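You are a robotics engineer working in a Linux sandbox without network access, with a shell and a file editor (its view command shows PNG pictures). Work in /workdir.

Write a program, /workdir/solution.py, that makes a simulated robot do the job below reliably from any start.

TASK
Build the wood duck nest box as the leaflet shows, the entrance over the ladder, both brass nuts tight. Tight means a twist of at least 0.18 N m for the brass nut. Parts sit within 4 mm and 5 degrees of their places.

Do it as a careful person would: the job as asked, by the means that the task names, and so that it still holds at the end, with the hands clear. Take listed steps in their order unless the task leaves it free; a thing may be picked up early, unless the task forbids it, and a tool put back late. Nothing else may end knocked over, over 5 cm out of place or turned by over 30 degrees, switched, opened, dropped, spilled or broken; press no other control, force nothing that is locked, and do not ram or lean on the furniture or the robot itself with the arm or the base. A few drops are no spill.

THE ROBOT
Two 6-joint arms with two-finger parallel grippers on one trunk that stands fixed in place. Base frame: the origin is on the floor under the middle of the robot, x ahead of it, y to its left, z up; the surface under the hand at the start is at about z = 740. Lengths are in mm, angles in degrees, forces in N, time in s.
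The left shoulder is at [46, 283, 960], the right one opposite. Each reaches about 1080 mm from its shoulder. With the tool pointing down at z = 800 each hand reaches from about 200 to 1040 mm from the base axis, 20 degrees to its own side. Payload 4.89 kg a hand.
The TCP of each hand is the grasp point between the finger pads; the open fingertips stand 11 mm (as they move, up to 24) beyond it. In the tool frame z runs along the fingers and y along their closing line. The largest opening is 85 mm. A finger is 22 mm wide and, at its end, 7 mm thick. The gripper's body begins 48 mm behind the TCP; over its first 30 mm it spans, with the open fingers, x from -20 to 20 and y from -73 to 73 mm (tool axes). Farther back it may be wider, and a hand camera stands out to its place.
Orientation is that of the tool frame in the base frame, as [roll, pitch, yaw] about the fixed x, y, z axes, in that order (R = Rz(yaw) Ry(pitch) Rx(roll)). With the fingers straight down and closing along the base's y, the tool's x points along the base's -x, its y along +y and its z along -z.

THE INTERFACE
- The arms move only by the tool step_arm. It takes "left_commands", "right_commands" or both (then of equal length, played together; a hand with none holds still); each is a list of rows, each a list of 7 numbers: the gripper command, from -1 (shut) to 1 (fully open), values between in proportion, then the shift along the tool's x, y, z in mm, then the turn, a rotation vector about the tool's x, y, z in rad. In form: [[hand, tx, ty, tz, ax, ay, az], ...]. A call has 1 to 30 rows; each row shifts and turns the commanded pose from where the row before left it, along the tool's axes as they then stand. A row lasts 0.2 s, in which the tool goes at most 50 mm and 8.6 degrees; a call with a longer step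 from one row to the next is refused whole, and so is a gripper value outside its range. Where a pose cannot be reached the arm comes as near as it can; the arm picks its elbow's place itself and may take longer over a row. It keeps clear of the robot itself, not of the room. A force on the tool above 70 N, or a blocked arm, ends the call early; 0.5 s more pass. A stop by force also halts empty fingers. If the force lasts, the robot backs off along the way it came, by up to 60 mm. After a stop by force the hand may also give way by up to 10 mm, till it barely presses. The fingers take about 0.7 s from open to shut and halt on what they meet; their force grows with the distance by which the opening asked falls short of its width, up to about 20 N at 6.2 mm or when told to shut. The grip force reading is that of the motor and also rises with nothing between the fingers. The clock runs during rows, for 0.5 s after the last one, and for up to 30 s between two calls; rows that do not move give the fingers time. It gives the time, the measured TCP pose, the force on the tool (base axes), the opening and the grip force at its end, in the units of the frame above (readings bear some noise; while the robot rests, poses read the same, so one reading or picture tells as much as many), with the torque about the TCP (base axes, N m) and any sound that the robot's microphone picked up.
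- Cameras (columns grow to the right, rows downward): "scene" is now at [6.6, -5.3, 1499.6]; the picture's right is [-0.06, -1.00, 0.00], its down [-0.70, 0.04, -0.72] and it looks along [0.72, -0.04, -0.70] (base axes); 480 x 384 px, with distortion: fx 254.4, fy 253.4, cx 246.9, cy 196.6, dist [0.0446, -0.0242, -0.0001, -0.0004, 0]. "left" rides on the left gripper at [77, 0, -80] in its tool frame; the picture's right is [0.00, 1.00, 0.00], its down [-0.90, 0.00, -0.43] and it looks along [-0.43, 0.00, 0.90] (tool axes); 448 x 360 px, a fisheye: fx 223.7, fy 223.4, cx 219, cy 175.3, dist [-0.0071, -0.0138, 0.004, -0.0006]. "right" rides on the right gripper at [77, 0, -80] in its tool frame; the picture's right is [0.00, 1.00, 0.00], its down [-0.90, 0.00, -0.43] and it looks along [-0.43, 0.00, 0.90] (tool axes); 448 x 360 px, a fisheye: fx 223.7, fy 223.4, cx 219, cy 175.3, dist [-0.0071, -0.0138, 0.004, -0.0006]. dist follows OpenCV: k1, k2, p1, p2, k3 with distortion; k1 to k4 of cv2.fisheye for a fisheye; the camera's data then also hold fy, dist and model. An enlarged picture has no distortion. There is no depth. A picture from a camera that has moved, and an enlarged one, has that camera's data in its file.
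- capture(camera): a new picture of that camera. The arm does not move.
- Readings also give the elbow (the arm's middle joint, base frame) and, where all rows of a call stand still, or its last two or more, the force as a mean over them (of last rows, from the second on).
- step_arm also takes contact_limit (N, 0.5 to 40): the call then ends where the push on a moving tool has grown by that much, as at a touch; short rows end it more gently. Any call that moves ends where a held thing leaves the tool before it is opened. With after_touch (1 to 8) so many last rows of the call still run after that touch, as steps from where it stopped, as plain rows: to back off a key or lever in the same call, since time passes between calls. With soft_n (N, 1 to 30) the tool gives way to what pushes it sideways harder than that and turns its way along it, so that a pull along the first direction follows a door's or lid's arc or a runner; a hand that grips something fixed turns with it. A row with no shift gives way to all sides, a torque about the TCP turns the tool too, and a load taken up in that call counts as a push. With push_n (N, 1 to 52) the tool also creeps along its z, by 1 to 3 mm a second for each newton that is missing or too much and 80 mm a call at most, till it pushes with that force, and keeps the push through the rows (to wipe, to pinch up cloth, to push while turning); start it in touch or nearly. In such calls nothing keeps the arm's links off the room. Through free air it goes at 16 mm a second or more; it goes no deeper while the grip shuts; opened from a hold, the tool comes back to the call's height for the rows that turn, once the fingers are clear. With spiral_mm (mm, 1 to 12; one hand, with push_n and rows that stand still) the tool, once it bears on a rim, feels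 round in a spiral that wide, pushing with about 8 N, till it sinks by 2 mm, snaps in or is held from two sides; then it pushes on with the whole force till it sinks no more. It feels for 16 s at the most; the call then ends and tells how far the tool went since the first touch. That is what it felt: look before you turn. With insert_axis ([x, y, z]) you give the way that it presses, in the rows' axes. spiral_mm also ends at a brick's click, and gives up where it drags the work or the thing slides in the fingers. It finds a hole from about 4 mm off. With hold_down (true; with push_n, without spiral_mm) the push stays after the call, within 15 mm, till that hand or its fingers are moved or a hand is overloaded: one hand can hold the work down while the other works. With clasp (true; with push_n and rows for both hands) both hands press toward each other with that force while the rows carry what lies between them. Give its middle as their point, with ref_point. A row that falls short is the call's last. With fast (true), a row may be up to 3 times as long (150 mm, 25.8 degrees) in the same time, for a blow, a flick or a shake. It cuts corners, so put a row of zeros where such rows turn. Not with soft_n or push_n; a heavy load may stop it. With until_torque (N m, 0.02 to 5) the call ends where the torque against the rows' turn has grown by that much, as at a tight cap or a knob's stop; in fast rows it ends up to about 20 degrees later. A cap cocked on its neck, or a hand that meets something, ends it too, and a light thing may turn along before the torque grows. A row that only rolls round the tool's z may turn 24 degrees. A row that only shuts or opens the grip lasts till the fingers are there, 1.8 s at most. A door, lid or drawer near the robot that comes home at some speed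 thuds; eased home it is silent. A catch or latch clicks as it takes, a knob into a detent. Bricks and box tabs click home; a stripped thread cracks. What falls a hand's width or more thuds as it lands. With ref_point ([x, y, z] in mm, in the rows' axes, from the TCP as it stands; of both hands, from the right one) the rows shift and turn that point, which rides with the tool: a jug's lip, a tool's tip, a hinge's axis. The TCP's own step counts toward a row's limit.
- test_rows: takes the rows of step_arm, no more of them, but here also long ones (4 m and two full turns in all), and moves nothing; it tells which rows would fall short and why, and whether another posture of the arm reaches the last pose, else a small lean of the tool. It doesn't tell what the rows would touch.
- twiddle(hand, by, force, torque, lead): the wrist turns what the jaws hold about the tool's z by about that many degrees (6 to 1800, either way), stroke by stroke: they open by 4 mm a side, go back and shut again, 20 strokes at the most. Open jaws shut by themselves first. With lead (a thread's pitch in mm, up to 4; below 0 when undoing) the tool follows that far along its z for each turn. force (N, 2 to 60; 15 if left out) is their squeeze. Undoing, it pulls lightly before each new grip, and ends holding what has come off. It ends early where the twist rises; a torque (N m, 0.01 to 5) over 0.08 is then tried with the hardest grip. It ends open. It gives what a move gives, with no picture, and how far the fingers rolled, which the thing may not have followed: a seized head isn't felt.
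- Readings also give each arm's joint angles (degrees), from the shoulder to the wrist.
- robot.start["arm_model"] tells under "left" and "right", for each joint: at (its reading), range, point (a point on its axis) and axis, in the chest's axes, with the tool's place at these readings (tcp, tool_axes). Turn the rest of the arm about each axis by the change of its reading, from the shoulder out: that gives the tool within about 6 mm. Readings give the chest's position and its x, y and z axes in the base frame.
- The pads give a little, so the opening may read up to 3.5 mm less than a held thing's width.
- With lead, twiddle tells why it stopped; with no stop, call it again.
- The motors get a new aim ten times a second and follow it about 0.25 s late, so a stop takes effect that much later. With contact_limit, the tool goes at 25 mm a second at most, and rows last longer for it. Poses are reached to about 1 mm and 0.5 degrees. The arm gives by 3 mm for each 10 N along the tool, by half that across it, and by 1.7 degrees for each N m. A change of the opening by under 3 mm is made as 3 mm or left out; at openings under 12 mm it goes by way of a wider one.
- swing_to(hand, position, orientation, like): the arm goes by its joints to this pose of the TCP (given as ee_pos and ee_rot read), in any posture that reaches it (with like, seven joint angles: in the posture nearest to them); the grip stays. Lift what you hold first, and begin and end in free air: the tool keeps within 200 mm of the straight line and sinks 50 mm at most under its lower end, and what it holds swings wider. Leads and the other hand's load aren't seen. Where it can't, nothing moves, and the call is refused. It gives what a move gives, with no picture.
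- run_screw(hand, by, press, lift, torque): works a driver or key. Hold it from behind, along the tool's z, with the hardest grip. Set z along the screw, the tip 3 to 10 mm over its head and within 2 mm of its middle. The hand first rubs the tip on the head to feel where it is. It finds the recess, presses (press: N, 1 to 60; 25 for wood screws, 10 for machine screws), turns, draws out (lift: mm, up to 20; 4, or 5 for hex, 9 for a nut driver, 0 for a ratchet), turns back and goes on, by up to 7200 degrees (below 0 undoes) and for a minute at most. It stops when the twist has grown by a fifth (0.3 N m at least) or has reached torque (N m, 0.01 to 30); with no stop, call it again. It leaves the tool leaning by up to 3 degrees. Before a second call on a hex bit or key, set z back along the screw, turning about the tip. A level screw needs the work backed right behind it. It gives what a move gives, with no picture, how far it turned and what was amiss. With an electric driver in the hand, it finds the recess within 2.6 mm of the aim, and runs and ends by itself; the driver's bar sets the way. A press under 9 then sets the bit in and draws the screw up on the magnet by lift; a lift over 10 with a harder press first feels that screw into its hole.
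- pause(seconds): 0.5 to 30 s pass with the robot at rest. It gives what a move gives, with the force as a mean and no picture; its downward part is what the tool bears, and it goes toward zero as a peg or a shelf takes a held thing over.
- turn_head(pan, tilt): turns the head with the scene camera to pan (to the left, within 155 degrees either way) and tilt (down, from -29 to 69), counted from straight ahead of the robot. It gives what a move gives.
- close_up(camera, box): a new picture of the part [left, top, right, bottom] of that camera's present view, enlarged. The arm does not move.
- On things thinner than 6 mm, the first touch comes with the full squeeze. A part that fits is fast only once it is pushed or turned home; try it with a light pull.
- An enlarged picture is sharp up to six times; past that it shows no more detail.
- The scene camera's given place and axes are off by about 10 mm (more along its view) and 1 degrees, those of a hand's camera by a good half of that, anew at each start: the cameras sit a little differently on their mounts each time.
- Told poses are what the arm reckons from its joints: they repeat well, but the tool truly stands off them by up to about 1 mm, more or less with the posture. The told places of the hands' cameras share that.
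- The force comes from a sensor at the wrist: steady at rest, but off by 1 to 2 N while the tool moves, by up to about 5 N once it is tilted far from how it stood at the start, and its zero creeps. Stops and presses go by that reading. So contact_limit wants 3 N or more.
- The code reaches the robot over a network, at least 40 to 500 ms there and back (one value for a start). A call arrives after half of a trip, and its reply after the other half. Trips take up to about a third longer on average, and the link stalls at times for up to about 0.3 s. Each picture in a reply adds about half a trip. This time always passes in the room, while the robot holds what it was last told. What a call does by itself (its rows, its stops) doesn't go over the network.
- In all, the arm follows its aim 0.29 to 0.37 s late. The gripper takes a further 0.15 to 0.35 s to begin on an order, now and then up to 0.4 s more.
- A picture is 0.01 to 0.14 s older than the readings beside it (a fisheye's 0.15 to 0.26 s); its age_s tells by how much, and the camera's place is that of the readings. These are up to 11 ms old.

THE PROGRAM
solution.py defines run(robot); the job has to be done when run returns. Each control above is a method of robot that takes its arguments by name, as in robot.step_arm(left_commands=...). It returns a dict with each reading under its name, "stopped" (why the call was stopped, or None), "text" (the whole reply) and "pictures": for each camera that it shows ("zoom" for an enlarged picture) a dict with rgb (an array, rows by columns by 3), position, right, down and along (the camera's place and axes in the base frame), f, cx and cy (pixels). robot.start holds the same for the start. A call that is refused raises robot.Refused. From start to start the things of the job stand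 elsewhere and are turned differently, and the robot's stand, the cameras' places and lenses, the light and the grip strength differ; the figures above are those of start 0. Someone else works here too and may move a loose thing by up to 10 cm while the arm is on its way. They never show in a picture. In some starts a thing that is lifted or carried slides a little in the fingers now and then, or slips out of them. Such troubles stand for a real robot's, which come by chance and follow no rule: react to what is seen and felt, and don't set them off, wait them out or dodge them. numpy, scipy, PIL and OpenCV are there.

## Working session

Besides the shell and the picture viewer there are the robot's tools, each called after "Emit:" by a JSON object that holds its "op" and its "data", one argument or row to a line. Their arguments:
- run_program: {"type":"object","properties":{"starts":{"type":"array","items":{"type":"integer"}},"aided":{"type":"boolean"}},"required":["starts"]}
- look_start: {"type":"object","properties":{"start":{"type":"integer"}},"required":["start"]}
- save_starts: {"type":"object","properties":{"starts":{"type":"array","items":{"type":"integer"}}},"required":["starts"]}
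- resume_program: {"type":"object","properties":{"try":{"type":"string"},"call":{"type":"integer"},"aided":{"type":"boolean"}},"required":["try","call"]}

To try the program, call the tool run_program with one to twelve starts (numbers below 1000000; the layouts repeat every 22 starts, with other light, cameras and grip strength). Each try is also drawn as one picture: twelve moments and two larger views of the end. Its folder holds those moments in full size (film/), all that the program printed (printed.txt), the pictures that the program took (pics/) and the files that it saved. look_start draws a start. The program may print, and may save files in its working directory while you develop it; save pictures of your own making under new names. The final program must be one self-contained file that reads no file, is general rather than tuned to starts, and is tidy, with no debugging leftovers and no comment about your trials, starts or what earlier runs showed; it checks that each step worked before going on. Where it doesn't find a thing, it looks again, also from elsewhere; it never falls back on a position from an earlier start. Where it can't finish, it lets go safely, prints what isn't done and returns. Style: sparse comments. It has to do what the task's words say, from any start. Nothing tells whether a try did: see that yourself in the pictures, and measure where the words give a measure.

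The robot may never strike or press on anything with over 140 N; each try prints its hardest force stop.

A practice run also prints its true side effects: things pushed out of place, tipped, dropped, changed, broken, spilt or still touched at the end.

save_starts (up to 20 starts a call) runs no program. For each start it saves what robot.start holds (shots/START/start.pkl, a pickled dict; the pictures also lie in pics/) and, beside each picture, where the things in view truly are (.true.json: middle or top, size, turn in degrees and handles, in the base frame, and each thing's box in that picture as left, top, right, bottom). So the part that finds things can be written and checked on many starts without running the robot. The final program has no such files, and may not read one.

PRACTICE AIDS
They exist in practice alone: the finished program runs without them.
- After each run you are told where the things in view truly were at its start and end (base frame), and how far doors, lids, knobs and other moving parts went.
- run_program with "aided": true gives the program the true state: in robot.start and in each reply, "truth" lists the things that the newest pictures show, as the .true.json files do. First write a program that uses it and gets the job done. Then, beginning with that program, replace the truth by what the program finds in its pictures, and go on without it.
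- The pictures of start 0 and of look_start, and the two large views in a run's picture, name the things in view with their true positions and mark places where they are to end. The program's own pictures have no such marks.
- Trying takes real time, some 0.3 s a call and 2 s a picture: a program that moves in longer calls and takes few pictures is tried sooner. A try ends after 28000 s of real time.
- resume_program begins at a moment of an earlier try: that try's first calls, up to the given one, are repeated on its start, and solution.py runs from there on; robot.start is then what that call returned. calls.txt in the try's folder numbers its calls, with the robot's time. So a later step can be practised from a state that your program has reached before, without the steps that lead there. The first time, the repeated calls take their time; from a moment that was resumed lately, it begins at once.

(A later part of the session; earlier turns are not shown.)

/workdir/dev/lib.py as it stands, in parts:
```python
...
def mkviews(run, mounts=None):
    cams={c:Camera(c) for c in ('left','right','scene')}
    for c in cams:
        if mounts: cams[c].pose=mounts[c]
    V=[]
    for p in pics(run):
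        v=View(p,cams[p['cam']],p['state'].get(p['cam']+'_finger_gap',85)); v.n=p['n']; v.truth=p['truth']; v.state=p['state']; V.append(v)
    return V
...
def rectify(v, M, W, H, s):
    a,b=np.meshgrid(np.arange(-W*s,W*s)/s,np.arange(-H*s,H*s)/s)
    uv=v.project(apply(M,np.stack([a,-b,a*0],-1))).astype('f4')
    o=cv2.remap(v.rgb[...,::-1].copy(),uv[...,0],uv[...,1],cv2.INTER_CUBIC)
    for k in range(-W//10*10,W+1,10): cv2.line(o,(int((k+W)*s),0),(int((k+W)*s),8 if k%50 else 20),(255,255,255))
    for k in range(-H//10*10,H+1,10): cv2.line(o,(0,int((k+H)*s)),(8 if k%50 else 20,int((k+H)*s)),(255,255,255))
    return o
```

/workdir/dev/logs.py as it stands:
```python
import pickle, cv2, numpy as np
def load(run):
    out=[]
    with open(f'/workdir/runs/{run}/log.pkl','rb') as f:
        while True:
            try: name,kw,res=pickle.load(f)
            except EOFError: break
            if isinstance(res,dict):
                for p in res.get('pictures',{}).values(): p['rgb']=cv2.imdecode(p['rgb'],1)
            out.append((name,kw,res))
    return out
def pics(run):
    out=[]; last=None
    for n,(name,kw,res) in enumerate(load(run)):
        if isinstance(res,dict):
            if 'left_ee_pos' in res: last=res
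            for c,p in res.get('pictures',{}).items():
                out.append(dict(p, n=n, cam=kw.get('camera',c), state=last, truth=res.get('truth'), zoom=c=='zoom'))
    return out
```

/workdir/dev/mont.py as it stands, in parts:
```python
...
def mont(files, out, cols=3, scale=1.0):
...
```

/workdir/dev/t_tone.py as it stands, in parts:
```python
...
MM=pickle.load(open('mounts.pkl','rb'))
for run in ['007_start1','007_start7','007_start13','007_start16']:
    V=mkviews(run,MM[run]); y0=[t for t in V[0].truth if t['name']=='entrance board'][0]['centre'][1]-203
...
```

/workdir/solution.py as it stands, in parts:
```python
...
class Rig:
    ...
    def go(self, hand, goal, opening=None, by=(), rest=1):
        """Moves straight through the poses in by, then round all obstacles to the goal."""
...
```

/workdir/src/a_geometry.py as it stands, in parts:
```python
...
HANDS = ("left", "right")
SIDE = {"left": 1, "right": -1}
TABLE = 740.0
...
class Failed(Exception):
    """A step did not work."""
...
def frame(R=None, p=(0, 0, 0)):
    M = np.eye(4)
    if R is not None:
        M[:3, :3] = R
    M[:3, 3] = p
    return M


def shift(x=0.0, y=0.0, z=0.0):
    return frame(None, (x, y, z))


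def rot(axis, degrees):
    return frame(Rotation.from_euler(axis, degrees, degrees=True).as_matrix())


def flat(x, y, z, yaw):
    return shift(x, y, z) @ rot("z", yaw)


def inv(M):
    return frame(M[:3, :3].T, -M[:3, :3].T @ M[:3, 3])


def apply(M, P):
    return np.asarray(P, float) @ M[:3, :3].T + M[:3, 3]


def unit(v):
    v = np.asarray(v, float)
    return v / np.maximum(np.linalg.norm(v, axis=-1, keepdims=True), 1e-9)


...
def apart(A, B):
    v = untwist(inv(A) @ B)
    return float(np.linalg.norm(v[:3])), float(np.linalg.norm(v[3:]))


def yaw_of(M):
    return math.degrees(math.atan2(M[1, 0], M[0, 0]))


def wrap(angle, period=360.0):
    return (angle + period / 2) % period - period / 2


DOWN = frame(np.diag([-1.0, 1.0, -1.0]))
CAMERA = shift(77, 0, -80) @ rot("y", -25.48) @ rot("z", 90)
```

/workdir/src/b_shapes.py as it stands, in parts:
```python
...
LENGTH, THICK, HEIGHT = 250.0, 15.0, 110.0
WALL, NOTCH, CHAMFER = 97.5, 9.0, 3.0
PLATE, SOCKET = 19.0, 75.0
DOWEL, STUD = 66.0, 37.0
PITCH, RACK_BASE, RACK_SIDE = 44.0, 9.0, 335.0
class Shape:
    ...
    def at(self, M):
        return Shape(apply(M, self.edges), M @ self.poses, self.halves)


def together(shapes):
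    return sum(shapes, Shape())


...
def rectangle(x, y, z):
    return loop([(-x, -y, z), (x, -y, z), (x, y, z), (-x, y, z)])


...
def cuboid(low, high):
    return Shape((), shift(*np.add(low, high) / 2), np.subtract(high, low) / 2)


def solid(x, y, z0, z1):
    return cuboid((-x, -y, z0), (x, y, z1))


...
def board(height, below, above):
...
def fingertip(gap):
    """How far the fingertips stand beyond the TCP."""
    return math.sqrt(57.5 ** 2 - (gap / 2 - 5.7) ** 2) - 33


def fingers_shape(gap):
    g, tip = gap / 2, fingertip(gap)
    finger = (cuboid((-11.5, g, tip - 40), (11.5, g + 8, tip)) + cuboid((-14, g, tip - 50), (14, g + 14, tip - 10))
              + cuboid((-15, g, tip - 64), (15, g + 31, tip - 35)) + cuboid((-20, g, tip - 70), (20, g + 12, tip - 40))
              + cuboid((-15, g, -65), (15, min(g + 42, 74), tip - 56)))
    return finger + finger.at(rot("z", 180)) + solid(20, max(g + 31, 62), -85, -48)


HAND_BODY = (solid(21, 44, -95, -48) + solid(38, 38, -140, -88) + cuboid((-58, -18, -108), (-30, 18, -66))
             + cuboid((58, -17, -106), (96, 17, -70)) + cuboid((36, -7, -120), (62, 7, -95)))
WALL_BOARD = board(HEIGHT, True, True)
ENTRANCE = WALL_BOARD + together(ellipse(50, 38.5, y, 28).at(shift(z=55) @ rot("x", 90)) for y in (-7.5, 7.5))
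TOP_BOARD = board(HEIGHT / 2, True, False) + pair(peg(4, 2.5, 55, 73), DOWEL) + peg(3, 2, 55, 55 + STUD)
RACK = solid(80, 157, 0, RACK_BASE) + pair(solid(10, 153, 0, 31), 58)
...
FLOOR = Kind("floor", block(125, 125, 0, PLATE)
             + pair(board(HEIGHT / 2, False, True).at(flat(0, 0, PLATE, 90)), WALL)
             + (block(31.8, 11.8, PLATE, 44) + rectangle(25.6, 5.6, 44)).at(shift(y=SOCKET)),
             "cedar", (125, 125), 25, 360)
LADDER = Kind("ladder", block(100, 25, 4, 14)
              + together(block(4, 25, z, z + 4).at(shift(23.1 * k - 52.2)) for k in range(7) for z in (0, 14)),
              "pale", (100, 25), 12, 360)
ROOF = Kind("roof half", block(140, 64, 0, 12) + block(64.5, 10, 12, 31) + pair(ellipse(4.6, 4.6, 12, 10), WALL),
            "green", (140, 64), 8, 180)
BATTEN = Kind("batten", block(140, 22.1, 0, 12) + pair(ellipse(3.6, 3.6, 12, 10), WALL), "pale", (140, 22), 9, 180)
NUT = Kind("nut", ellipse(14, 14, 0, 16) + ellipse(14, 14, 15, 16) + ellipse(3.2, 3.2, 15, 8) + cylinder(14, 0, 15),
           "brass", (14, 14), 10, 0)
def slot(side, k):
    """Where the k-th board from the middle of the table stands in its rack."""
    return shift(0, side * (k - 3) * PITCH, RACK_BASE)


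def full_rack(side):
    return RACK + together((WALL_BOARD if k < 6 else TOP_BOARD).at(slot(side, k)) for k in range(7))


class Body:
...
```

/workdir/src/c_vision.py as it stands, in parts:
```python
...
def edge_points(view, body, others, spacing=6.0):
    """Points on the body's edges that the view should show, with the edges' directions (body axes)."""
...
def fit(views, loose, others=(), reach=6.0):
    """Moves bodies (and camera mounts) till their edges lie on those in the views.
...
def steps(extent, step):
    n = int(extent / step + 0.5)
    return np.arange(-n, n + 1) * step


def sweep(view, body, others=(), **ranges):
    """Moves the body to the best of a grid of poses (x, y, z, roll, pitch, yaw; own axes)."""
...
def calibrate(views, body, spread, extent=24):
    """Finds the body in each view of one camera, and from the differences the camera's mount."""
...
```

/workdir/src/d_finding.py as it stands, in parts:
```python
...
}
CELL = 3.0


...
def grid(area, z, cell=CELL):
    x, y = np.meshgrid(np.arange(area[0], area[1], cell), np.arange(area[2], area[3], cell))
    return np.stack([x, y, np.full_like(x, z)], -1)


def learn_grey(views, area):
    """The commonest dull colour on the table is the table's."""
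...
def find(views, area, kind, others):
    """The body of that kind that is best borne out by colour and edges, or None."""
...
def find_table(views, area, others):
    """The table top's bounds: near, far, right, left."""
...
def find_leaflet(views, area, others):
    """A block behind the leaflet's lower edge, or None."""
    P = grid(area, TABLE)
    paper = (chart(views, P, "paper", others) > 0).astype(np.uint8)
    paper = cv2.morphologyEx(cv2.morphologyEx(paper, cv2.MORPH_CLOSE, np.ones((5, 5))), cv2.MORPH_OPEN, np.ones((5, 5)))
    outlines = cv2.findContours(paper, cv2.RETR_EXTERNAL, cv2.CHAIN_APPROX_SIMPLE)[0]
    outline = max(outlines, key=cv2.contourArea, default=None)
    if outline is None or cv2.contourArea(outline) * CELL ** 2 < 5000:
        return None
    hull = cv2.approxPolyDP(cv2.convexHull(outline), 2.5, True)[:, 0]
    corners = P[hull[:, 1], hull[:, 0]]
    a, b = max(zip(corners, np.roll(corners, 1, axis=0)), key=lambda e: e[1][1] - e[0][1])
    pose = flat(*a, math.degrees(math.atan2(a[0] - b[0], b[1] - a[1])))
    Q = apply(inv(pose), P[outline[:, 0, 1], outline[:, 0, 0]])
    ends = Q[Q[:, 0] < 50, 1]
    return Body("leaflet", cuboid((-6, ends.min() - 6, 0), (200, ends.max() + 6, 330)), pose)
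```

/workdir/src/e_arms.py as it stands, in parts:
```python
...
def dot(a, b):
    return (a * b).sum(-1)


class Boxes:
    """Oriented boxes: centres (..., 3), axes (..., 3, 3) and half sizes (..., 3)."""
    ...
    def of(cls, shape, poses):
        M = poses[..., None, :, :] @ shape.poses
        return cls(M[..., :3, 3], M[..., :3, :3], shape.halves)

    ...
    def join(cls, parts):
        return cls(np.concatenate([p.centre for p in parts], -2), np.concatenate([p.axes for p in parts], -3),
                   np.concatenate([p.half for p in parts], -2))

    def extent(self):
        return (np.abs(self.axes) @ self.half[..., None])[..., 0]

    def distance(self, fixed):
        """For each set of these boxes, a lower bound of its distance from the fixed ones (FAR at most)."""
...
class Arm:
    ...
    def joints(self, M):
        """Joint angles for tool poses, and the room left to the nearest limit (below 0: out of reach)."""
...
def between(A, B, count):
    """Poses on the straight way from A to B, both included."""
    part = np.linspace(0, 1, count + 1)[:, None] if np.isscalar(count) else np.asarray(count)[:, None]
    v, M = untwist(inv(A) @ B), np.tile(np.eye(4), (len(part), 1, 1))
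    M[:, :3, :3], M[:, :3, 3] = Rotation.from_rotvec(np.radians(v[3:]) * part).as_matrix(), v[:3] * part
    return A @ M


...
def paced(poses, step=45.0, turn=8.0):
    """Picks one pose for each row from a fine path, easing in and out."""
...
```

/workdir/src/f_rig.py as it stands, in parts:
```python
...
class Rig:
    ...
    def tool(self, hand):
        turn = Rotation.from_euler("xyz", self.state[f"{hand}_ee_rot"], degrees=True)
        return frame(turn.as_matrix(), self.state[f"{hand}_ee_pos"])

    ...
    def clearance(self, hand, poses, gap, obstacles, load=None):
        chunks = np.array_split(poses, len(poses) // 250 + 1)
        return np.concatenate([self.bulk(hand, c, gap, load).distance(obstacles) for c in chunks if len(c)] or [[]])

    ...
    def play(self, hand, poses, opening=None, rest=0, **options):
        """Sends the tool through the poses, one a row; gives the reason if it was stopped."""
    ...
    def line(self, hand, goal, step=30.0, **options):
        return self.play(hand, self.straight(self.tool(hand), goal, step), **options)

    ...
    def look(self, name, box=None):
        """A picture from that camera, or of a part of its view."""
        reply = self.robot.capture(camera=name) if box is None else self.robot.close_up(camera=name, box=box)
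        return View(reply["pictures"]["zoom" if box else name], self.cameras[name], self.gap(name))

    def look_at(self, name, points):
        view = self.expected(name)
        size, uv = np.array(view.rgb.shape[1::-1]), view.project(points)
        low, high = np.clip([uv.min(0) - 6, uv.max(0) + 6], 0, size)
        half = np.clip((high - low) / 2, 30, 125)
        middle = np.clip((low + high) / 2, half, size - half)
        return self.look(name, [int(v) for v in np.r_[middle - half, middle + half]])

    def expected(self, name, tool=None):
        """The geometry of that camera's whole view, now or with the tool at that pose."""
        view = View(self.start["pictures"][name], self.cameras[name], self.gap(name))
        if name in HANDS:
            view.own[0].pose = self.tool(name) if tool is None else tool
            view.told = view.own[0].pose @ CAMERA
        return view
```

```bash
cd /workdir; python - <<'E'
p='src/d_finding.py'; s=open(p).read()
old=s[s.index('    return Body("leaflet"'):]
s=s.replace(old,'''    unseen = max(6, LEAFLET - np.ptp(ends))
    return Body("leaflet", cuboid((-6, ends.min() - unseen, 0), (200, ends.max() + unseen, 330)), pose)
''').replace("CELL = 3.0\n","CELL, LEAFLET = 3.0, 440.0\n")
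open(p,'w').write(s)
E
cat > src/g_grips.py <<'E'


# ---------------------------------------------------------------- ways to hold the parts

# poses: the tool's, in the part's axes; width: the part's, between the pads; opening: that of the approach
Grips = collections.namedtuple("Grips", "poses costs width opening")
Plan = collections.namedtuple("Plan", "hand grip goal")


def in_sight(grip, marks):
    x, _, z = apply(inv(grip), marks).T
    return ((x > 22) & (x - 77 < 0.29 * (z + 80))).any()


def pinches(shape, width, opening, lowest, spots, tilts, yaws=(0, 180), marks=None):
    """Grips at the spots along x, with the fingertips down to lowest; best where the camera sees a mark."""
    poses, costs = [], []
    for x, yaw, tilt in itertools.product(spots, yaws, tilts):
        lean = math.radians(tilt)
        pose = (flat(x, 0, lowest + 6 * math.cos(lean) + 11 * abs(math.sin(lean)), yaw) @ rot("y", tilt) @ DOWN
                @ shift(z=6 - fingertip(width)))
        poses.append(pose)
        costs.append((x / 45) ** 2 + (tilt / 35) ** 2 + (marks is not None and not in_sight(pose, marks)) * 2.0)
    poses = np.array(poses)
    free = Boxes.of(fingers_shape(opening) + HAND_BODY, poses).distance(Boxes.of(shape, np.eye(4))) > 1
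    return Grips(poses[free], np.array(costs)[free], width, opening)


def both_ends(x, z):
    return [(-x, 0, z), (x, 0, z)]


WALL_GRIPS = pinches(WALL_BOARD, THICK, 30, HEIGHT - 29, steps(66, 11), steps(42, 7), marks=both_ends(106, HEIGHT))
TOP_GRIPS = pinches(TOP_BOARD, THICK, 30, 35, steps(45, 3), steps(42, 7), marks=both_ends(106, 55))
LADDER_GRIPS = pinches(LADDER.shape, 50, 66, 2.5, steps(75, 15), steps(60, 5), marks=[(-100, 0, 9)])
ROOF_GRIPS = pinches(ROOF.shape, 20, 38, 14.5, steps(40, 10), steps(42, 7), marks=both_ends(WALL + 6, 12))
BATTEN_GRIPS = pinches(BATTEN.shape, 44, 60, 2, steps(40, 10), steps(35, 7), marks=both_ends(WALL + 6, 12))
NUT_GRIPS = pinches(NUT.shape, 28, 42, 2, [0], steps(40, 5), range(0, 360, 15))
UPRIGHT_GRIPS = pinches(NUT.shape, 28, 46, 2, [0], [0], range(0, 360, 15))
RIM_GRIPS = pinches(board(HEIGHT / 2, False, True), THICK, 34, 22, steps(60, 20), steps(45, 15))
FLOOR_GRIPS = RIM_GRIPS._replace(
    poses=np.concatenate([flat(x, 0, PLATE, 90) @ RIM_GRIPS.poses for x in (-WALL, WALL)]),
    costs=np.tile(RIM_GRIPS.costs, 2))
E
cat > src/h_bench.py <<'E'


# ---------------------------------------------------------------- the workbench

class Missing(Failed):
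    """The part is not where it was seen."""


class Bench(Rig):
    """Finds, picks up and puts down the things on the table."""

    def __init__(self, robot):
        super().__init__(robot)
        self.lane, self.area, self.racks = None, None, {}

    def parts(self, kind):
        return [b for b in self.things if b.kind is kind]

    def park(self, hand):
        home = shift(480, 620 * SIDE[hand], 1130) @ DOWN
        if apart(self.tool(hand), home)[0] > 10:
            self.go(hand, home)

    def call_up(self, hand):
        self.park(HANDS[hand == "left"])

    # -- looking round

    def survey(self):
        self.things = [Body("kit", solid(400, 900, 0, 170), shift(950, 0, TABLE))]
        for hand in HANDS:
            self.park(hand)
        scene = self.look("scene")
        racks = Body("racks", together(full_rack(s).at(shift(y=s * RACK_SIDE)) for s in (1, -1)), shift(740, 0, TABLE))
        sweep(scene, racks, x=steps(120, 4), y=steps(260, 4), yaw=steps(1.5, 1.5))
        sweep(scene, racks, x=steps(8, 4), y=steps(48, 4), z=steps(20, 10), yaw=steps(1.5, 0.75))
        fit([scene], {racks: [10, 10, 10, 1, 1, 1]})
        self.lane = shift(*racks.pose[:2, 3], TABLE)
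        views = []
        for hand in HANDS:
            views += self.survey_rack(hand)
        racks.pose = self.lane = shift(*np.mean([self.racks[h].pose[:3, 3] for h in HANDS], axis=0))
        x, y = self.lane[:2, 3]
        zooms = [self.look_at("scene", apply(self.lane, rectangle(250, 230, 40).edges[:, 0] + (60, side, 0)))
                 for side in (0, 400, -400)]
        calibrate(zooms, racks, [0.3, 0.3, 0, 0, 0, 0], extent=36)
        learn_grey(zooms, (x - 140, x + 460, y - 600, y + 600))
        hand = HANDS[int(y < 0)]
        self.go(hand, flat(x - 10, y, 1100, -90 * SIDE[hand]) @ DOWN)
        views += zooms + [self.look(hand, [99, 5, 339, 215])]
        self.things = [b for h in HANDS for b in [self.racks[h]] + self.racks[h].boards]
        self.area = find_table([scene], (x - 340, x + 760, y - 850, y + 850), self.things)
        for kind in (FLOOR, ROOF, ROOF, BATTEN, LADDER, NUT, NUT):
            self.things.append(find(views, self.area, kind, self.things) or self.search(kind, self.lane))
        leaflet = find_leaflet([scene], (x + 160, x + 700, *self.area[2:]), self.things)
        self.things += [leaflet] if leaflet else []

    def survey_rack(self, hand):
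        """Measures a rack with that hand's camera, and the camera's mount with it."""
        side, views = SIDE[hand], []
        for x, y, z, yaw, tilt, margin in ((-40, 260, 390, -90, 0, 0), (20, 335, 310, 0, 10, 10), (-20, 470, 390, 85, 0, 0)):
            self.go(hand, self.lane @ flat(x, side * y, z, side * yaw) @ rot("y", tilt) @ DOWN)
            views.append(self.look(hand, [99 + margin, 20, 339 - margin, 220]))
        self.park(hand)
        rack = self.racks[hand] = Body("rack", full_rack(side), self.lane @ shift(y=side * RACK_SIDE))
        calibrate(views, rack, [20, 20, 0, 0, 0, 1], extent=39)
        x, y = self.lane[:2, 3]
        learn_grey(views, (x - 140, x + 460, y - 600, y + 600))
        rack.shape, rack.boards = RACK, [Body("wall board", WALL_BOARD, rack.pose @ slot(side, k)) for k in range(6)]
        rack.boards.append(Body("top board", TOP_BOARD, rack.pose @ slot(side, 6)))
        if hand == "left":
            rack.boards[0].name, rack.boards[0].shape = "entrance board", ENTRANCE
        return views

    def viewpoint(self, spot, used):
        """A hand and a pose from which its camera looks at the spot, away from the poses used."""
        ray = unit(CAMERA[:3, :3] @ (0, -0.3, 1))
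        turns = np.array([rot("z", yaw) @ rot("y", tilt) @ DOWN for yaw in range(0, 360, 30) for tilt in (0, 15, -20)])
        tools = shift(*spot) @ turns @ shift(*(-CAMERA[:3, 3] - 380 * ray))
        eyes = (tools @ CAMERA)[:, :3, 3]
        near = sum((np.linalg.norm(eyes - eye, axis=1) < 130) * 10.0 for eye in used) - eyes[:, 2] / 50
        costs = {hand: self.access(hand, tools, 0, 85, self.obstacles()) + near for hand in HANDS}
        hand = min(HANDS, key=lambda h: costs[h].min() + (apart(self.tool(h), shift(*spot))[0]) / 300)
        return (hand, tools[costs[hand].argmin()]) if np.isfinite(costs[hand].min()) else (None, None)

    def search(self, kind, around, body=None):
        """Looks for a thing from one place after another, beginning where it is expected."""
        others = [b for b in self.things if b is not body]
        near, far, right, left = self.area
        spots = [(x, y, TABLE) for x in (near + 130, near + 420) for y in np.linspace(right + 130, left - 130, 5)]
        spots.sort(key=lambda spot: np.linalg.norm(spot - around[:3, 3]))
        used = []
        for spot in [(*around[:2, 3], TABLE)] * 3 + spots:
            hand, pose = self.viewpoint(spot, used)
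            if hand:
                self.call_up(hand)
                self.go(hand, pose)
                used.append((pose @ CAMERA)[:3, 3])
                found = find([self.look(hand, [99, 5, 339, 215])], self.area, kind, others)
                if found:
                    return found
        raise Failed(f"the {kind.name} was not found")

    # -- choosing a grip

    def access(self, hand, tools, rise, gap, obstacles):
        """The cost of working at these tool poses and rising from them; inf where the arm can't."""
        way = np.array([shift(z=z) for z in np.linspace(0, rise, 1 + math.ceil(rise / 30))])[:, None] @ tools
        room = self.arms[hand].joints(way)[1].min(0)
        cost, ok = np.full(len(tools), np.inf), room > 5
        free = self.clearance(hand, way[:, ok].reshape(-1, 4, 4), gap, obstacles).reshape(len(way), -1).min(0)
        cost[ok] = np.where(free > 2.5, 12 / room[ok] + 12 / np.maximum(free, 1), np.inf)
        return cost

    def plan(self, body, grips, goals, lift=HOVER, drop=HOVER, hands=HANDS):
        """The best way to carry the body to one of the goals, or None."""
        obstacles, options = self.obstacles([body, self.table]), []
        for hand in hands:
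            costs = grips.costs + self.access(hand, body.pose @ grips.poses, lift, grips.opening, obstacles)
            poses, costs = grips.poses[np.isfinite(costs)], costs[np.isfinite(costs)]
            for rank, goal in enumerate(goals):
                total = costs + self.access(hand, goal @ poses, drop, grips.opening, obstacles) + 0.02 * rank
                options += [(cost, Plan(hand, pose, goal)) for cost, pose in zip(total, poses) if cost < np.inf]
        return min(options, key=lambda option: option[0])[1] if options else None

    def free_spots(self, body, area, yaws):
        """Poses on the table at which the body lies well clear of everything else, the roomiest first."""
        near, far, right, left = self.area
        poses = np.array([flat(*p, yaw) for p in grid(area, TABLE, 20).reshape(-1, 3) for yaw in yaws])
        room = Boxes.of(solid(*np.add(body.kind.half, 15), 0, 100), poses)
        low, high = (room.centre - room.extent())[:, 0], (room.centre + room.extent())[:, 0]
        free = np.min([room.distance(self.obstacles([body, self.table])), low[:, 0] - near, far - high[:, 0],
                       low[:, 1] - right, left - high[:, 1]], axis=0)
        return [poses[k] for k in np.argsort(-free.round(-1), kind="stable") if free[k] > 3]

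    # -- handling

    def outline(self, body):
        return apply(body.pose, body.shape.edges.reshape(-1, 3))

    def confirm(self, hand, body):
        """Measures the body from where the hand stands."""
        view = self.look_at(hand, self.outline(body))
        start = body.pose
        spread = [3, 3, 0, 0, 0, 1.5 * (body.kind is not NUT)] if body.kind else [1, 1, 0, 0, 0, 0.3]
        share, count = fit([view], {body: spread}, self.things, reach=4)[body]
        if share < 0.55 or count < 12:
            body.pose = start
            raise Missing(f"the {body.name} is not where it was")

    def take(self, body, grips, plan):
        hand = plan.hand
        self.call_up(hand)
        self.go(hand, shift(z=HOVER) @ body.pose @ plan.grip, grips.opening)
        self.confirm(hand, body)
        target = body.pose @ plan.grip
        self.line(hand, shift(z=HOVER - 22) @ target, 15)
        self.line(hand, target, 10, rest=1, contact_limit=6)
        if self.tool(hand)[2, 3] > target[2, 3] + 3 or abs(self.grip(hand, 0) - grips.width + 1) > 3.5:
            self.grip(hand, grips.opening)
            self.line(hand, shift(z=HOVER) @ self.tool(hand))
            raise Missing(f"the {hand} hand missed the {body.name}")
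        grip = inv(body.pose) @ self.tool(hand)
        grip[:3, 3] += grip[:3, 1] * ((plan.grip[:3, 3] - grip[:3, 3]) @ grip[:3, 1])
        self.held[hand] = body, grip

    def release(self, hand, opening):
        self.held[hand] = None
        self.grip(hand, opening)
        self.line(hand, shift(z=HOVER) @ self.tool(hand), 20, rest=1)

    def set_down(self, hand, goal, opening):
        body, grip = self.held[hand]
        self.go(hand, shift(z=20) @ goal @ grip, by=[shift(z=HOVER) @ self.tool(hand)])
        self.line(hand, shift(z=-2) @ goal @ grip, 10, contact_limit=4)
        self.release(hand, opening)
        body.pose = goal
        self.confirm(hand, body)

    def persist(self, body, action):
        """Does the action; where the body has slipped or was moved, finds it anew and begins again."""
        for attempt in range(5):
            try:
                return action()
            except (Lost, Missing) as trouble:
                print(f"{trouble}: looking for it")
                body.pose = self.search(body.kind, body.pose, body).pose
        raise Failed(f"the {body.name} could not be handled")
E
sed -i 's/^Plan = collections/HOVER = 55.0\n&/' src/g_grips.py
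cd dev; python - <<'E'
import time; t=time.time()
from lib import *
print(time.time()-t)
for n in 'WALL TOP LADDER ROOF BATTEN NUT UPRIGHT FLOOR'.split():
    g=globals()[n+'_GRIPS']; k=g.costs.argmin(); print(n,len(g.poses),g.costs.min().round(2),g.poses[k][:3,3],g.poses[k][:3,2],g.poses[k][:3,0])
E
```

```text
0.5375237464904785
WALL 312 0.06 [-11.     0.   105.47] [ 0.  0. -1.] [-1.  0.  0.]
TOP 764 0.02 [-6.    0.   59.47] [ 0.  0. -1.] [-1.  0.  0.]
LADDER 485 0.0 [ 0.    0.   23.66] [ 0.  0. -1.] [-1.  0.  0.]
ROOF 234 0.0 [ 0.    0.   38.84] [ 0.  0. -1.] [-1.  0.  0.]
BATTEN 198 0.0 [ 0.    0.   24.14] [ 0.  0. -1.] [-1.  0.  0.]
NUT 408 0.0 [ 0.   0.  25.9] [ 0.  0. -1.] [-1.  0.  0.]
UPRIGHT 24 0.0 [ 0.   0.  25.9] [ 0.  0. -1.] [-1.  0.  0.]
FLOOR 160 0.0 [-97.5    0.    65.47] [ 0.  0. -1.] [-0. -1.  0.]
```

```bash
cd /workdir; python - <<'E'
p='src/e_arms.py'; s=open(p).read()
s=s.replace('''    def extent(self):
''','''    def within(self, poses):
        """The same boxes in the axes of the poses, one pose for each set."""
        back = poses[:, None, :3, :3].transpose(0, 1, 3, 2)
        return Boxes((back @ (self.centre - poses[:, None, :3, 3])[..., None])[..., 0], back @ self.axes, self.half)

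    def extent(self):
''')
open(p,'w').write(s)
E
cat > src/i_job.py <<'E'


# ---------------------------------------------------------------- the job

WHOLE = [94, 10, 344, 260]
RIDGE = PLATE + 3.5 * HEIGHT
ON_END = frame(np.array([[0.0, 1, 0], [0, 0, 1], [1, 0, 0]])) @ shift(100, 0, -9)


def either_way(place):
    return [place, place @ rot("z", 180)]


class Job(Bench):
    """The box's axes are the floor's: the ladder and the entrance are on its +y side."""

    def __init__(self, robot):
        super().__init__(robot)
        self.box, self.pegs, self.nuts = None, [], {}

    def steps(self):
        yield "finding the parts", self.begin
        yield "the ladder", self.ladder
        yield "bringing the floor within reach", self.site
        for layer in range(3):
            for hand in ("left", "right"):
                name = "front" if hand == "left" else "back"
                yield f"{name} wall {layer + 1}", functools.partial(self.wall, hand, layer)
            for hand in ("right", "left"):
                yield f"a side wall {layer + 1}", functools.partial(self.side_wall, hand, layer)
        for hand in HANDS:
            yield f"the {hand} top board", functools.partial(self.top_board, hand)
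        for side in (1, -1):
            yield "a roof half", functools.partial(self.roof, side)
        yield "the batten", self.batten
        for hand in ("right", "left"):
            yield f"the {hand} nut", functools.partial(self.nut, hand)

    # -- making room

    def begin(self):
        self.survey()
        self.box, = self.parts(FLOOR)
        self.nuts = dict(zip(HANDS, sorted(self.parts(NUT), key=lambda nut: -nut.pose[1, 3])))

    def put_aside(self, hand):
        """Takes that hand's nut out of the lane, to lie beyond the rack on its side."""
        nut, y = self.nuts[hand], self.lane[1, 3]

        def plan():
            bounds = sorted(y + SIDE[hand] * d for d in (520, 640))
            spots = self.free_spots(nut, (self.area[0] + 50, 900, *bounds), [0])[:4]
            return self.plan(nut, NUT_GRIPS, [s @ rot("z", a) for s in spots for a in range(0, 360, 60)])

        def attempt():
            if abs(nut.pose[1, 3] - y) < 250:
                chosen = self.with_room(plan)
                self.take(nut, NUT_GRIPS, chosen)
                self.set_down(chosen.hand, chosen.goal, NUT_GRIPS.opening)

        self.persist(nut, attempt)

    def with_room(self, plan):
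        """Gives the plan; where there is none, first slides the floor to where there is one."""
        chosen, start = plan(), self.box.pose
        if chosen:
            return chosen
        poses = [self.lane @ flat(x, y, 0, yaw) for x in (120, 160, 200, 240) for y in (0, -30, 30)
                 for yaw in (0, 90, -90, 180)]
        for pose in sorted(poses, key=lambda p: np.dot(apart(start, p), (1, 2))):
            self.box.pose = pose
            chosen = plan()
            self.box.pose = start
            if chosen and self.slideway(pose) is not None:
                self.slide(pose)
                break
        chosen = plan()
        if chosen is None:
            raise Failed("no grip is within reach")
        return chosen

    def slideway(self, goal):
        """Poses by which the floor slides to the goal: straight, round on one spot, straight again."""
        start, obstacles = self.box.pose, self.obstacles([self.box, self.table])
        turn = wrap(yaw_of(goal) - yaw_of(start))
        pivots = [start[:3, 3], goal[:3, 3], *apply(self.lane, grid((40, 300, -60, 61), 0, 15).reshape(-1, 3))]
        paths = []
        for pivot in pivots:
            turning = [flat(*pivot, yaw_of(start) + a) for a in np.linspace(0, turn, 2 + int(abs(turn) / 5))]
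            there, on = (between(A, B, 1 + int(apart(A, B)[0] / 20)) for A, B in ((start, turning[0]), (turning[-1], goal)))
            paths.append(np.concatenate([there[:-1], turning, on[1:]]))
        best, least = None, np.inf
        for path in sorted(paths, key=len):
            if len(path) / 12 + 2 > least:
                break
            free = Boxes.of(solid(125, 125, 0, 74), path).distance(obstacles)
            slack = (free + np.maximum(0, 10 - 3 * np.arange(len(path)))).min()
            cost = len(path) / 12 + 30 / np.clip(slack, 1, 15)
            if slack > 3 and free.min() > 0 and cost < least:
                best, least = path, cost
        return best

    def haul(self, path):
        """The grip that takes the floor furthest along the path, and the poses that it covers."""
        own, obstacles = Boxes.of(self.box.shape, np.eye(4)), self.obstacles([self.box, self.table])
        options, opening = [], FLOOR_GRIPS.opening
        for hand in HANDS:
            costs = FLOOR_GRIPS.costs + self.access(hand, path[0] @ FLOOR_GRIPS.poses, HOVER, opening, obstacles)
            for grip, cost in zip(FLOOR_GRIPS.poses[costs < np.inf], costs[costs < np.inf]):
                tools = path @ grip
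                room = np.minimum(*(self.arms[hand].joints(shift(z=z) @ tools)[1] for z in (0, HOVER)))
                options.append((np.r_[room > 5, False].argmin() - 1.5 * cost, hand, grip, cost, room))
        best, merit = None, -np.inf
        for hope, hand, grip, cost, room in sorted(options, key=lambda option: -option[0]):
            if hope <= merit:
                break
            bulk = self.bulk(hand, path @ grip, opening)
            count = np.r_[(room > 5) & (bulk.distance(obstacles) > 8) & (bulk.within(path).distance(own) > 6), False].argmin()
            if count > 1 and count - 1.5 * cost > merit:
                best, merit = Plan(hand, grip, path[:count]), count - 1.5 * cost
        return best

    def slide(self, goal):
        def attempt():
            path = self.slideway(goal)
            plan = None if path is None else self.haul(path)
            if plan is None:
                raise Failed("the floor can't be slid into place")
            self.take(self.box, FLOOR_GRIPS, plan)
            stopped = self.play(plan.hand, paced(plan.goal @ self.held[plan.hand][1], 14, 4), rest=1)
            self.release(plan.hand, FLOOR_GRIPS.opening)
            if stopped:
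                raise Missing("the floor was held up")
            self.confirm(plan.hand, self.box)

        for _ in range(8):
            distance, angle = apart(self.box.pose, goal)
            if distance < 7 and angle < 3:
                return
            self.persist(self.box, attempt)
        raise Failed("the floor does not follow the hand")

    def site(self):
        y = self.lane[1, 3]
        self.slide(flat(self.area[0] + 115, y - np.clip(0.4 * y, 0, 36), TABLE, 0))

    def bring_near(self, body, grips, feasible):
        """Lays the body where feasible() holds: by lifting it, or else by drawing it over the table."""
        for _ in range(4):
            if feasible():
                return
            start, spots = body.pose, []
            yaws = range(0, body.kind.period or 360, 30)
            for spot in self.free_spots(body, (self.area[0], 1000, *self.area[2:]), yaws)[:400:7]:
                body.pose = spot
                spots += either_way(spot) if len(spots) < 16 and feasible() else []
            body.pose = start
            plan = self.plan(body, grips, spots)
            if plan:
                self.take(body, grips, plan)
                self.set_down(plan.hand, plan.goal, grips.opening)
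            else:
                self.draw(body)

    def draw(self, body):
        """Presses on the roof half and draws it toward the robot."""
        obstacles, options = self.obstacles([body, self.table]), []
        for hand, side, x, tilt in itertools.product(HANDS, (0, 180), (-30, 0, 30), (20, 28, 36)):
            touch = body.pose @ rot("z", side) @ shift(x, -42, 12 + 11 * math.sin(math.radians(tilt)))
            tool = touch @ rot("z", 90) @ rot("y", -tilt) @ DOWN @ shift(z=-fingertip(60))
            cost = self.access(hand, tool[None], 30, 60, obstacles)[0] + abs(x) / 30 + abs(tilt - 28) / 16
            for length, angle in itertools.product((40, 70, 100), (-30, 0, 30)):
                move = apply(rot("z", angle), unit((self.arms[hand].base - tool[:3, 3]) * (1, 1, 0))) * length
                slid = between(body.pose, shift(*move) @ body.pose, 5)
                if cost < np.inf and Boxes.of(body.shape, slid).distance(obstacles)[1:].min() > 15:
                    options.append((cost - length / 40 + abs(angle) / 60, hand, inv(body.pose) @ tool, move))
        if not options:
            raise Failed(f"the {body.name} is out of reach")
        _, hand, touch, move = min(options, key=lambda option: option[0])
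        self.call_up(hand)
        self.go(hand, shift(z=30) @ body.pose @ touch, 60)
        self.confirm(hand, body)
        self.line(hand, shift(z=-6) @ body.pose @ touch, 10, contact_limit=5)
        self.press(hand, 8)
        self.line(hand, shift(*move) @ self.tool(hand), 6, push_n=8, insert_axis=self.downward(hand))
        body.pose = shift(*move) @ body.pose
        self.line(hand, shift(z=HOVER) @ self.tool(hand), 20)
        self.line(hand, shift(z=HOVER) @ body.pose @ touch, 20, rest=1)
        self.confirm(hand, body)

    # -- building

    def downward(self, hand):
        return [float(v) for v in -self.tool(hand)[2, :3]]

    def press(self, hand, force, **options):
        return self.play(hand, [self.tool(hand)], rest=3, push_n=force, insert_axis=self.downward(hand), **options)

    def measure(self, hand):
        """Measures the held part and the box in one picture."""
        body, grip = self.held[hand]
        view = self.look(hand, WHOLE)
        across = np.abs(grip[:3, 1])
        spread = np.r_[2 - 1.3 * across, 0.4 + 1.6 * across]
        found = fit([view], {body: spread, self.box: [2.5, 2.5, 0.5, 0.1, 0.1, 1]}, self.things, reach=4)
        self.held[hand] = body, inv(body.pose) @ self.tool(hand)
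        return found

    def seat(self, hand, place, entry):
        """Lowers the held part from the height where it enters; tells whether it went home."""
        body, grip = self.held[hand]
        goal = self.box.pose @ place
        self.line(hand, shift(z=entry + 6) @ goal @ grip, 10, rest=1)
        self.line(hand, shift(z=-5) @ goal @ grip, 10, contact_limit=6)
        if body.pose[2, 3] - goal[2, 3] > 6:
            self.press(hand, 8, spiral_mm=3)
        return body.pose[2, 3] - goal[2, 3] < 6

    def install(self, body, grips, places, entry, lift=HOVER, aside=(0, 0), hands=HANDS):
        """Carries the body to one of the places (box axes) and makes it part of the box."""
        def plan():
            return self.plan(body, grips, [self.box.pose @ p for p in places], lift, max(entry + 15, HOVER), hands)

        def attempt():
            if body.kind is LADDER:
                self.with_room(plan)
            elif body.kind:
                self.bring_near(body, grips, plan)
            chosen = plan()
            if chosen is None:
                raise Failed(f"the {body.name} can't be brought to its place")
            hand, place = chosen.hand, inv(self.box.pose) @ chosen.goal
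            self.take(body, grips, chosen)
            rise = lift
            for _ in range(3):
                over = self.box.pose @ shift(*aside, entry + 15) @ place
                self.go(hand, over @ self.held[hand][1], by=[shift(z=rise) @ self.tool(hand)])
                self.measure(hand)
                if self.seat(hand, place, entry):
                    break
                rise = over[2, 3] - body.pose[2, 3]
            else:
                raise Failed(f"the {body.name} does not go home")
            self.release(hand, grips.opening)
            return self.check(hand, body, place)

        place = self.persist(body, attempt)
        self.things.remove(body)
        self.box.shape += body.shape.at(place)
        return place

    def check(self, hand, body, place):
        """Where the part sits in the box."""
        view = self.look(hand, WHOLE)
        body.pose = self.box.pose @ place
        found = fit([view], {body: [1.5, 1.5, 0.5, 0.5, 0.3, 0.5], self.box: [1.5, 1.5, 0.5, 0.1, 0.1, 0.5]}, self.things, reach=3)
        if found[body][0] < 0.4:
            raise Failed(f"the {body.name} is not seen in its place")
        return place

    def ladder(self):
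        for hand in sorted(HANDS, key=lambda h: abs(self.nuts[h].pose[1, 3] - self.lane[1, 3])):
            self.put_aside(hand)
        places = [shift(0, SOCKET, PLATE) @ rot("z", turn) @ ON_END for turn in (0, 180)]
        self.install(self.parts(LADDER)[0], LADDER_GRIPS, places, 25)

    def next_board(self, hand, name):
        return next(b for b in self.racks[hand].boards if b in self.things and b.name == name)

    def wall(self, hand, layer):
        board = self.next_board(hand, "entrance board" if (hand, layer) == ("left", 2) else "wall board")
        place = shift(0, SIDE[hand] * WALL, PLATE + layer * HEIGHT)
        self.install(board, WALL_GRIPS, either_way(place), 55, HEIGHT + 15, (0, 18 * SIDE[hand]), [hand])

    def side_wall(self, hand, layer):
        far = hand == ("left" if self.box.pose[1, 3] > 0 else "right")
        place = flat(WALL if far else -WALL, 0, PLATE + (layer + 0.5) * HEIGHT, 90)
        self.install(self.next_board(hand, "wall board"), WALL_GRIPS, either_way(place), 55, HEIGHT + 15, (-18, 0), [hand])

    def top_board(self, hand):
        place = shift(0, SIDE[hand] * WALL, PLATE + 3 * HEIGHT)
        self.install(self.next_board(hand, "top board"), TOP_GRIPS, either_way(place), 55, 70, (0, 18 * SIDE[hand]), [hand])

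    def roof(self, side):
        lead = 1 if self.box.pose[1, 3] > 0 else -1
        half = max(self.parts(ROOF), key=lambda roof: lead * roof.pose[1, 3])
        self.install(half, ROOF_GRIPS, either_way(flat(side * DOWEL, 0, RIDGE, 90)), 18)

    def batten(self):
        self.install(self.parts(BATTEN)[0], BATTEN_GRIPS, either_way(flat(0, 0, RIDGE + 12, 90)), 25)

    def nut(self, hand):
        nut = self.nuts[hand]
        places = [flat(0, SIDE[hand] * WALL, RIDGE + 24, a) for a in range(0, 360, 45)]
        self.install(nut, UPRIGHT_GRIPS, places, 13)
E
cat > dev/t_plan.py <<'E'
from lib import *
import traceback
st=pickle.load(open('../shots/0/start.pkl','rb'))
F=pickle.load(open('found.pkl','rb'))
K={k.name:k for k in (FLOOR,ROOF,BATTEN,LADDER,NUT)}
V='-v' in sys.argv
class Fake:
    Refused=RuntimeError
    def __init__(s):
        s.start=st; s.state={k:v for k,v in st.items() if k not in('pictures','arm_model')}; s.state['stopped']=None; s.t=0; s.n=0; s.width=0; s.low=99
    def step_arm(s,**kw):
        for h in HANDS:
            rows=kw.get(h+'_commands')
            if rows is None: continue
            assert 1<=len(rows)<=30
            M=frame(Rotation.from_euler('xyz',s.state[h+'_ee_rot'],degrees=True).as_matrix(),s.state[h+'_ee_pos'])
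            for r in rows:
                assert np.linalg.norm(r[1:4])<=50 and np.degrees(np.linalg.norm(r[4:]))<=8.6,r
                M=M@frame(Rotation.from_rotvec(r[4:]).as_matrix(),r[1:4])
                s.t+=max(.2,np.linalg.norm(r[1:4])/25*('contact_limit' in kw))
                s.low=min(s.low,s.job.arms[h].joints(M)[1])
            s.state=dict(s.state); s.state[h+'_ee_pos']=list(M[:3,3]); s.state[h+'_ee_rot']=list(Rotation.from_matrix(M[:3,:3]).as_euler('xyz',degrees=True))
            s.state[h+'_finger_gap']=(rows[-1][0]+1)*42.5 or s.width
        s.t+=.9; s.n+=1
        return s.state
class T(Job):
    def survey(s):
        f=s.f; y0=f['y0']; s.lane=shift(740,y0,740); s.area=(567,1345,y0-650,y0+655)
        for h in HANDS:
            r=s.racks[h]=Body('rack',RACK,s.lane@shift(y=SIDE[h]*335))
            r.boards=[Body('wall board',WALL_BOARD,r.pose@slot(SIDE[h],k)) for k in range(6)]+[Body('top board',TOP_BOARD,r.pose@slot(SIDE[h],6))]
            s.things+=[r]+r.boards
        s.racks['left'].boards[0].name='entrance board'
        s.things+=[Body(n,K[n].shape,p.copy(),K[n]) for n,p in f['things']]
        if len(s.parts(NUT))<2: s.things.append(Body('nut',NUT.shape,shift(640,y0-150,740),NUT))
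        lx=max(1062,max(apply(b.pose,b.shape.edges.reshape(-1,3))[:,0].max() for b in s.parts(ROOF) if b.pose[1,3]>y0)+25)
        s.things.append(Body('leaflet',cuboid((0,-230,0),(200,230,330)),shift(lx,y0+330,740)))
    def confirm(s,h,b): s.robot.t+=.4; s.pics+=1
    def measure(s,h): s.robot.t+=.4; s.pics+=1
    def check(s,h,b,place): s.pics+=1; b.pose=s.box.pose@place; return place
    def draw(s,b):
        super().draw(b); s.log.append('DRAW->%.0f,%.0f'%tuple(b.pose[:2,3]))
    def take(s,b,g,p):
        s.robot.width=g.width
        z=(b.pose@p.grip)[:3,2]; goal=p.goal if p.goal.ndim==2 else p.goal[-1]
        ob=s.obstacles([b,s.table]); Q=goal@p.grip
        tilt=np.degrees(np.arccos(np.clip(-z[2],-1,1)))
        s.log.append('%s:%s x%.0f t%.0f r%.0f/%.0f c%.0f/%.0f%s'%(b.name[:3],p.hand[0],p.grip[0,3],tilt,s.arms[p.hand].joints(b.pose@p.grip)[1],s.arms[p.hand].joints(shift(z=70)@Q)[1],
            *s.clearance(p.hand,np.array([b.pose@p.grip,Q]),g.opening,ob), '' if b.shape in(WALL_BOARD,TOP_BOARD) or b is not s.box and goal[2,3]>745 else '->%.0f,%.0f,%.0f'%(goal[0,3],goal[1,3]-s.f['y0'],yaw_of(goal))))
        super().take(b,g,p)
def sim(run,f):
    R=Fake(); J=T(R); R.job=J; J.f=f; J.log=[]; J.pics=0; t=time.time(); slow=[]
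    try:
        for name,step in J.steps():
            t1=time.time(); step()
            if time.time()-t1>8: slow.append((name,round(time.time()-t1)))
        res='OK'
    except Failed as e: res=f'FAILED {name}: {e}'
    print(run,'y0',round(f['y0']),res,'sim %.0f s, %d calls, %d pics, cpu %.0f, low %.1f'%(R.t,R.n,J.pics,time.time()-t,R.low),slow)
    print('    '+' | '.join(l for l in J.log if V or not l.startswith(('wal','ent','top'))),flush=True)
if __name__=='__main__':
    sel=[a for a in sys.argv[1:] if a[0]!='-']
    for run,f in F.items():
        if not sel or run.split('start')[1] in sel: sim(run,f)
E
cd dev; OMP_NUM_THREADS=1 python t_plan.py -v 0 5
```

```text
006_start0 y0 0 FAILED bringing the floor within reach: no clear way for the left arm sim 76 s, 28 calls, 7 pics, cpu 2, low 37.7 []
    nut:l x2 t10 r58/56 c11/40->637,560,60 | nut:r x0 t20 r51/48 c3/40->637,-580,120 | lad:l x3 t10 r61/38 c13/36 | flo:r x-98 t0 r58/58 c29/40->682,0,0
007_start5 y0 50 FAILED a roof half: no clear way for the left arm sim 497 s, 185 calls, 54 pics, cpu 3, low 5.3 []
    nut:l x-0 t20 r51/45 c15/40->637,560,180 | nut:r x-2 t25 r45/40 c13/38->857,-600,180 | lad:r x8 t30 r40/12 c40/26 | flo:l x98 t30 r32/6 c40/39->915,15,30 | flo:l x-98 t0 r37/60 c40/40->682,-20,0 | wal:l x-73 t21 r48/54 c4/17 | wal:r x-11 t0 r70/70 c7/40 | wal:r x-11 t0 r70/70 c7/40 | wal:l x-11 t0 r70/40 c7/40 | wal:l x-55 t0 r65/70 c7/16 | wal:r x-11 t0 r70/66 c7/40 | wal:r x-11 t0 r70/64 c7/40 | wal:l x-13 t7 r66/30 c6/40 | ent:l x-11 t0 r70/56 c36/40 | wal:r x-11 t0 r70/49 c7/40 | wal:r x-11 t0 r70/44 c12/40 | wal:l x-31 t28 r49/23 c14/40 | top:l x-8 t7 r67/52 c30/36 | top:r x-8 t7 r66/45 c30/36 | roo:l x19 t28 r25/18 c40/15
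```

```bash
cd /workdir/dev; python - <<'E'
from lib import *
F=pickle.load(open('found.pkl','rb')); ims=[]
for run in ['007_start7','007_start15','007_start18','007_start1']:
    f=F[run]; V=[v for v in mkviews(run,f['mounts']) if v.model=='pinhole' and v.camera.name!='scene']
    known=[Body('r',full_rack(s),shift(740,f['y0']+335*s,740)) for s in (1,-1)]
    n,p=[t for t in f['things'] if t[0]=='roof half' and t[1][1,3]>f['y0']][0]
    b=Body(n,ROOF.shape,p,ROOF)
    v=max(V,key=lambda v:len(edge_points(v,b,known)[0]))
    ims.append(rectify(v,p@shift(z=12),150,80,2.5))
mont(ims,'v/a.png',2)
E
```

```text
(no output)
```

View /workdir/dev/v/a.png

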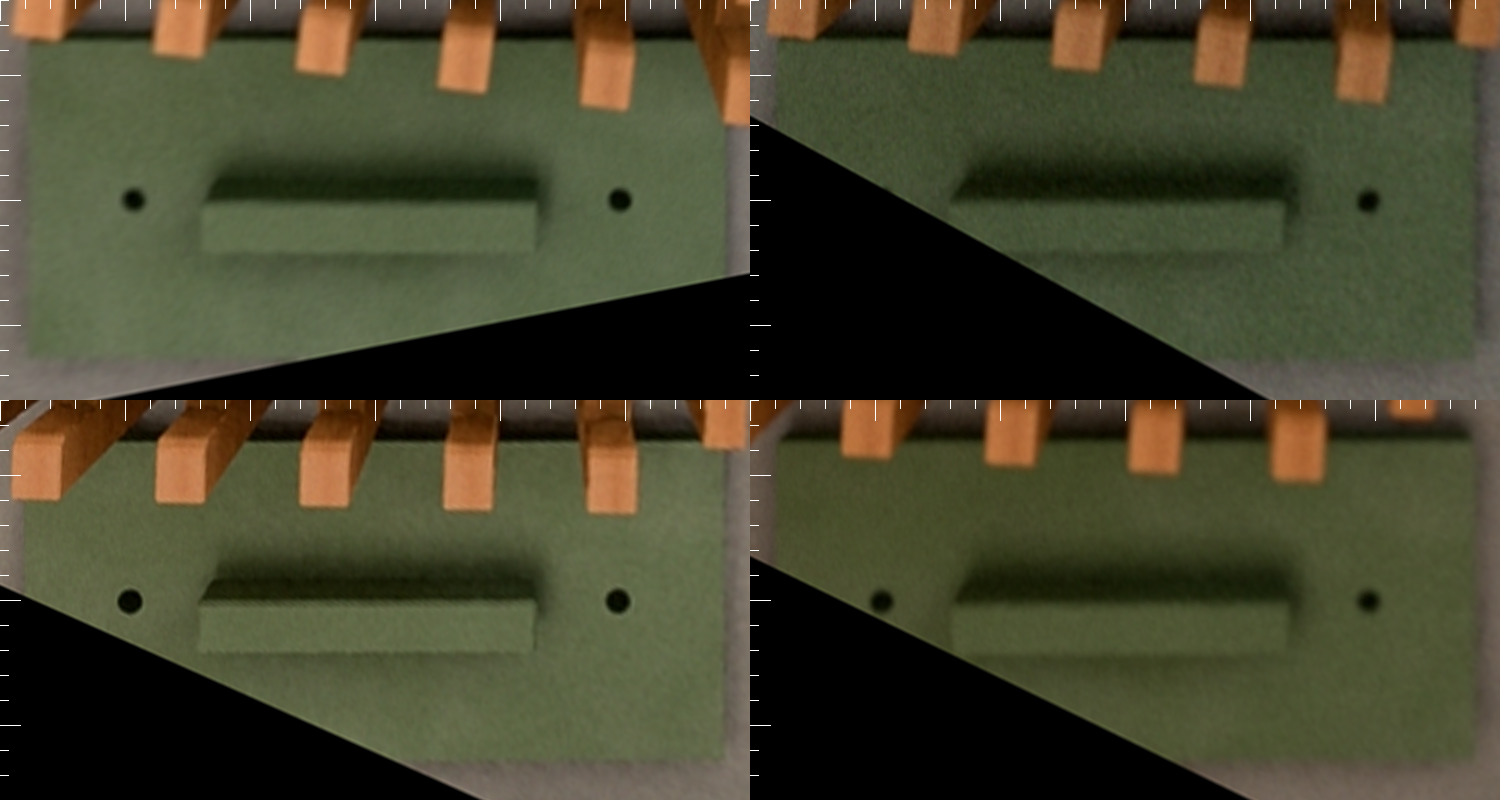

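```bash
cd /workdir/dev; python - <<'E'
from lib import *
F=pickle.load(open('found.pkl','rb')); ims=[]
for run in ['007_start7','007_start18']:
    f=F[run]; V=[v for v in mkviews(run,f['mounts']) if v.model=='pinhole' and v.camera.name!='scene']
    for s,v in ((1,V[-2]),(-1,V[-1])):
        p=shift(740,f['y0']+335*s,740)@slot(s,6)
        print(v.camera.name,apply(inv(p),v.pose[:3,3]))
        ims.append(rectify(v,p@shift(z=72),110,20,6))
mont(ims,'v/a.png',1)
E
```

```text
left [-30.23 -75.63 461.46]
right [-26.41  78.8  461.55]
left [-24.71 -71.7  454.74]
right [-22.61  74.32 462.1 ]
```

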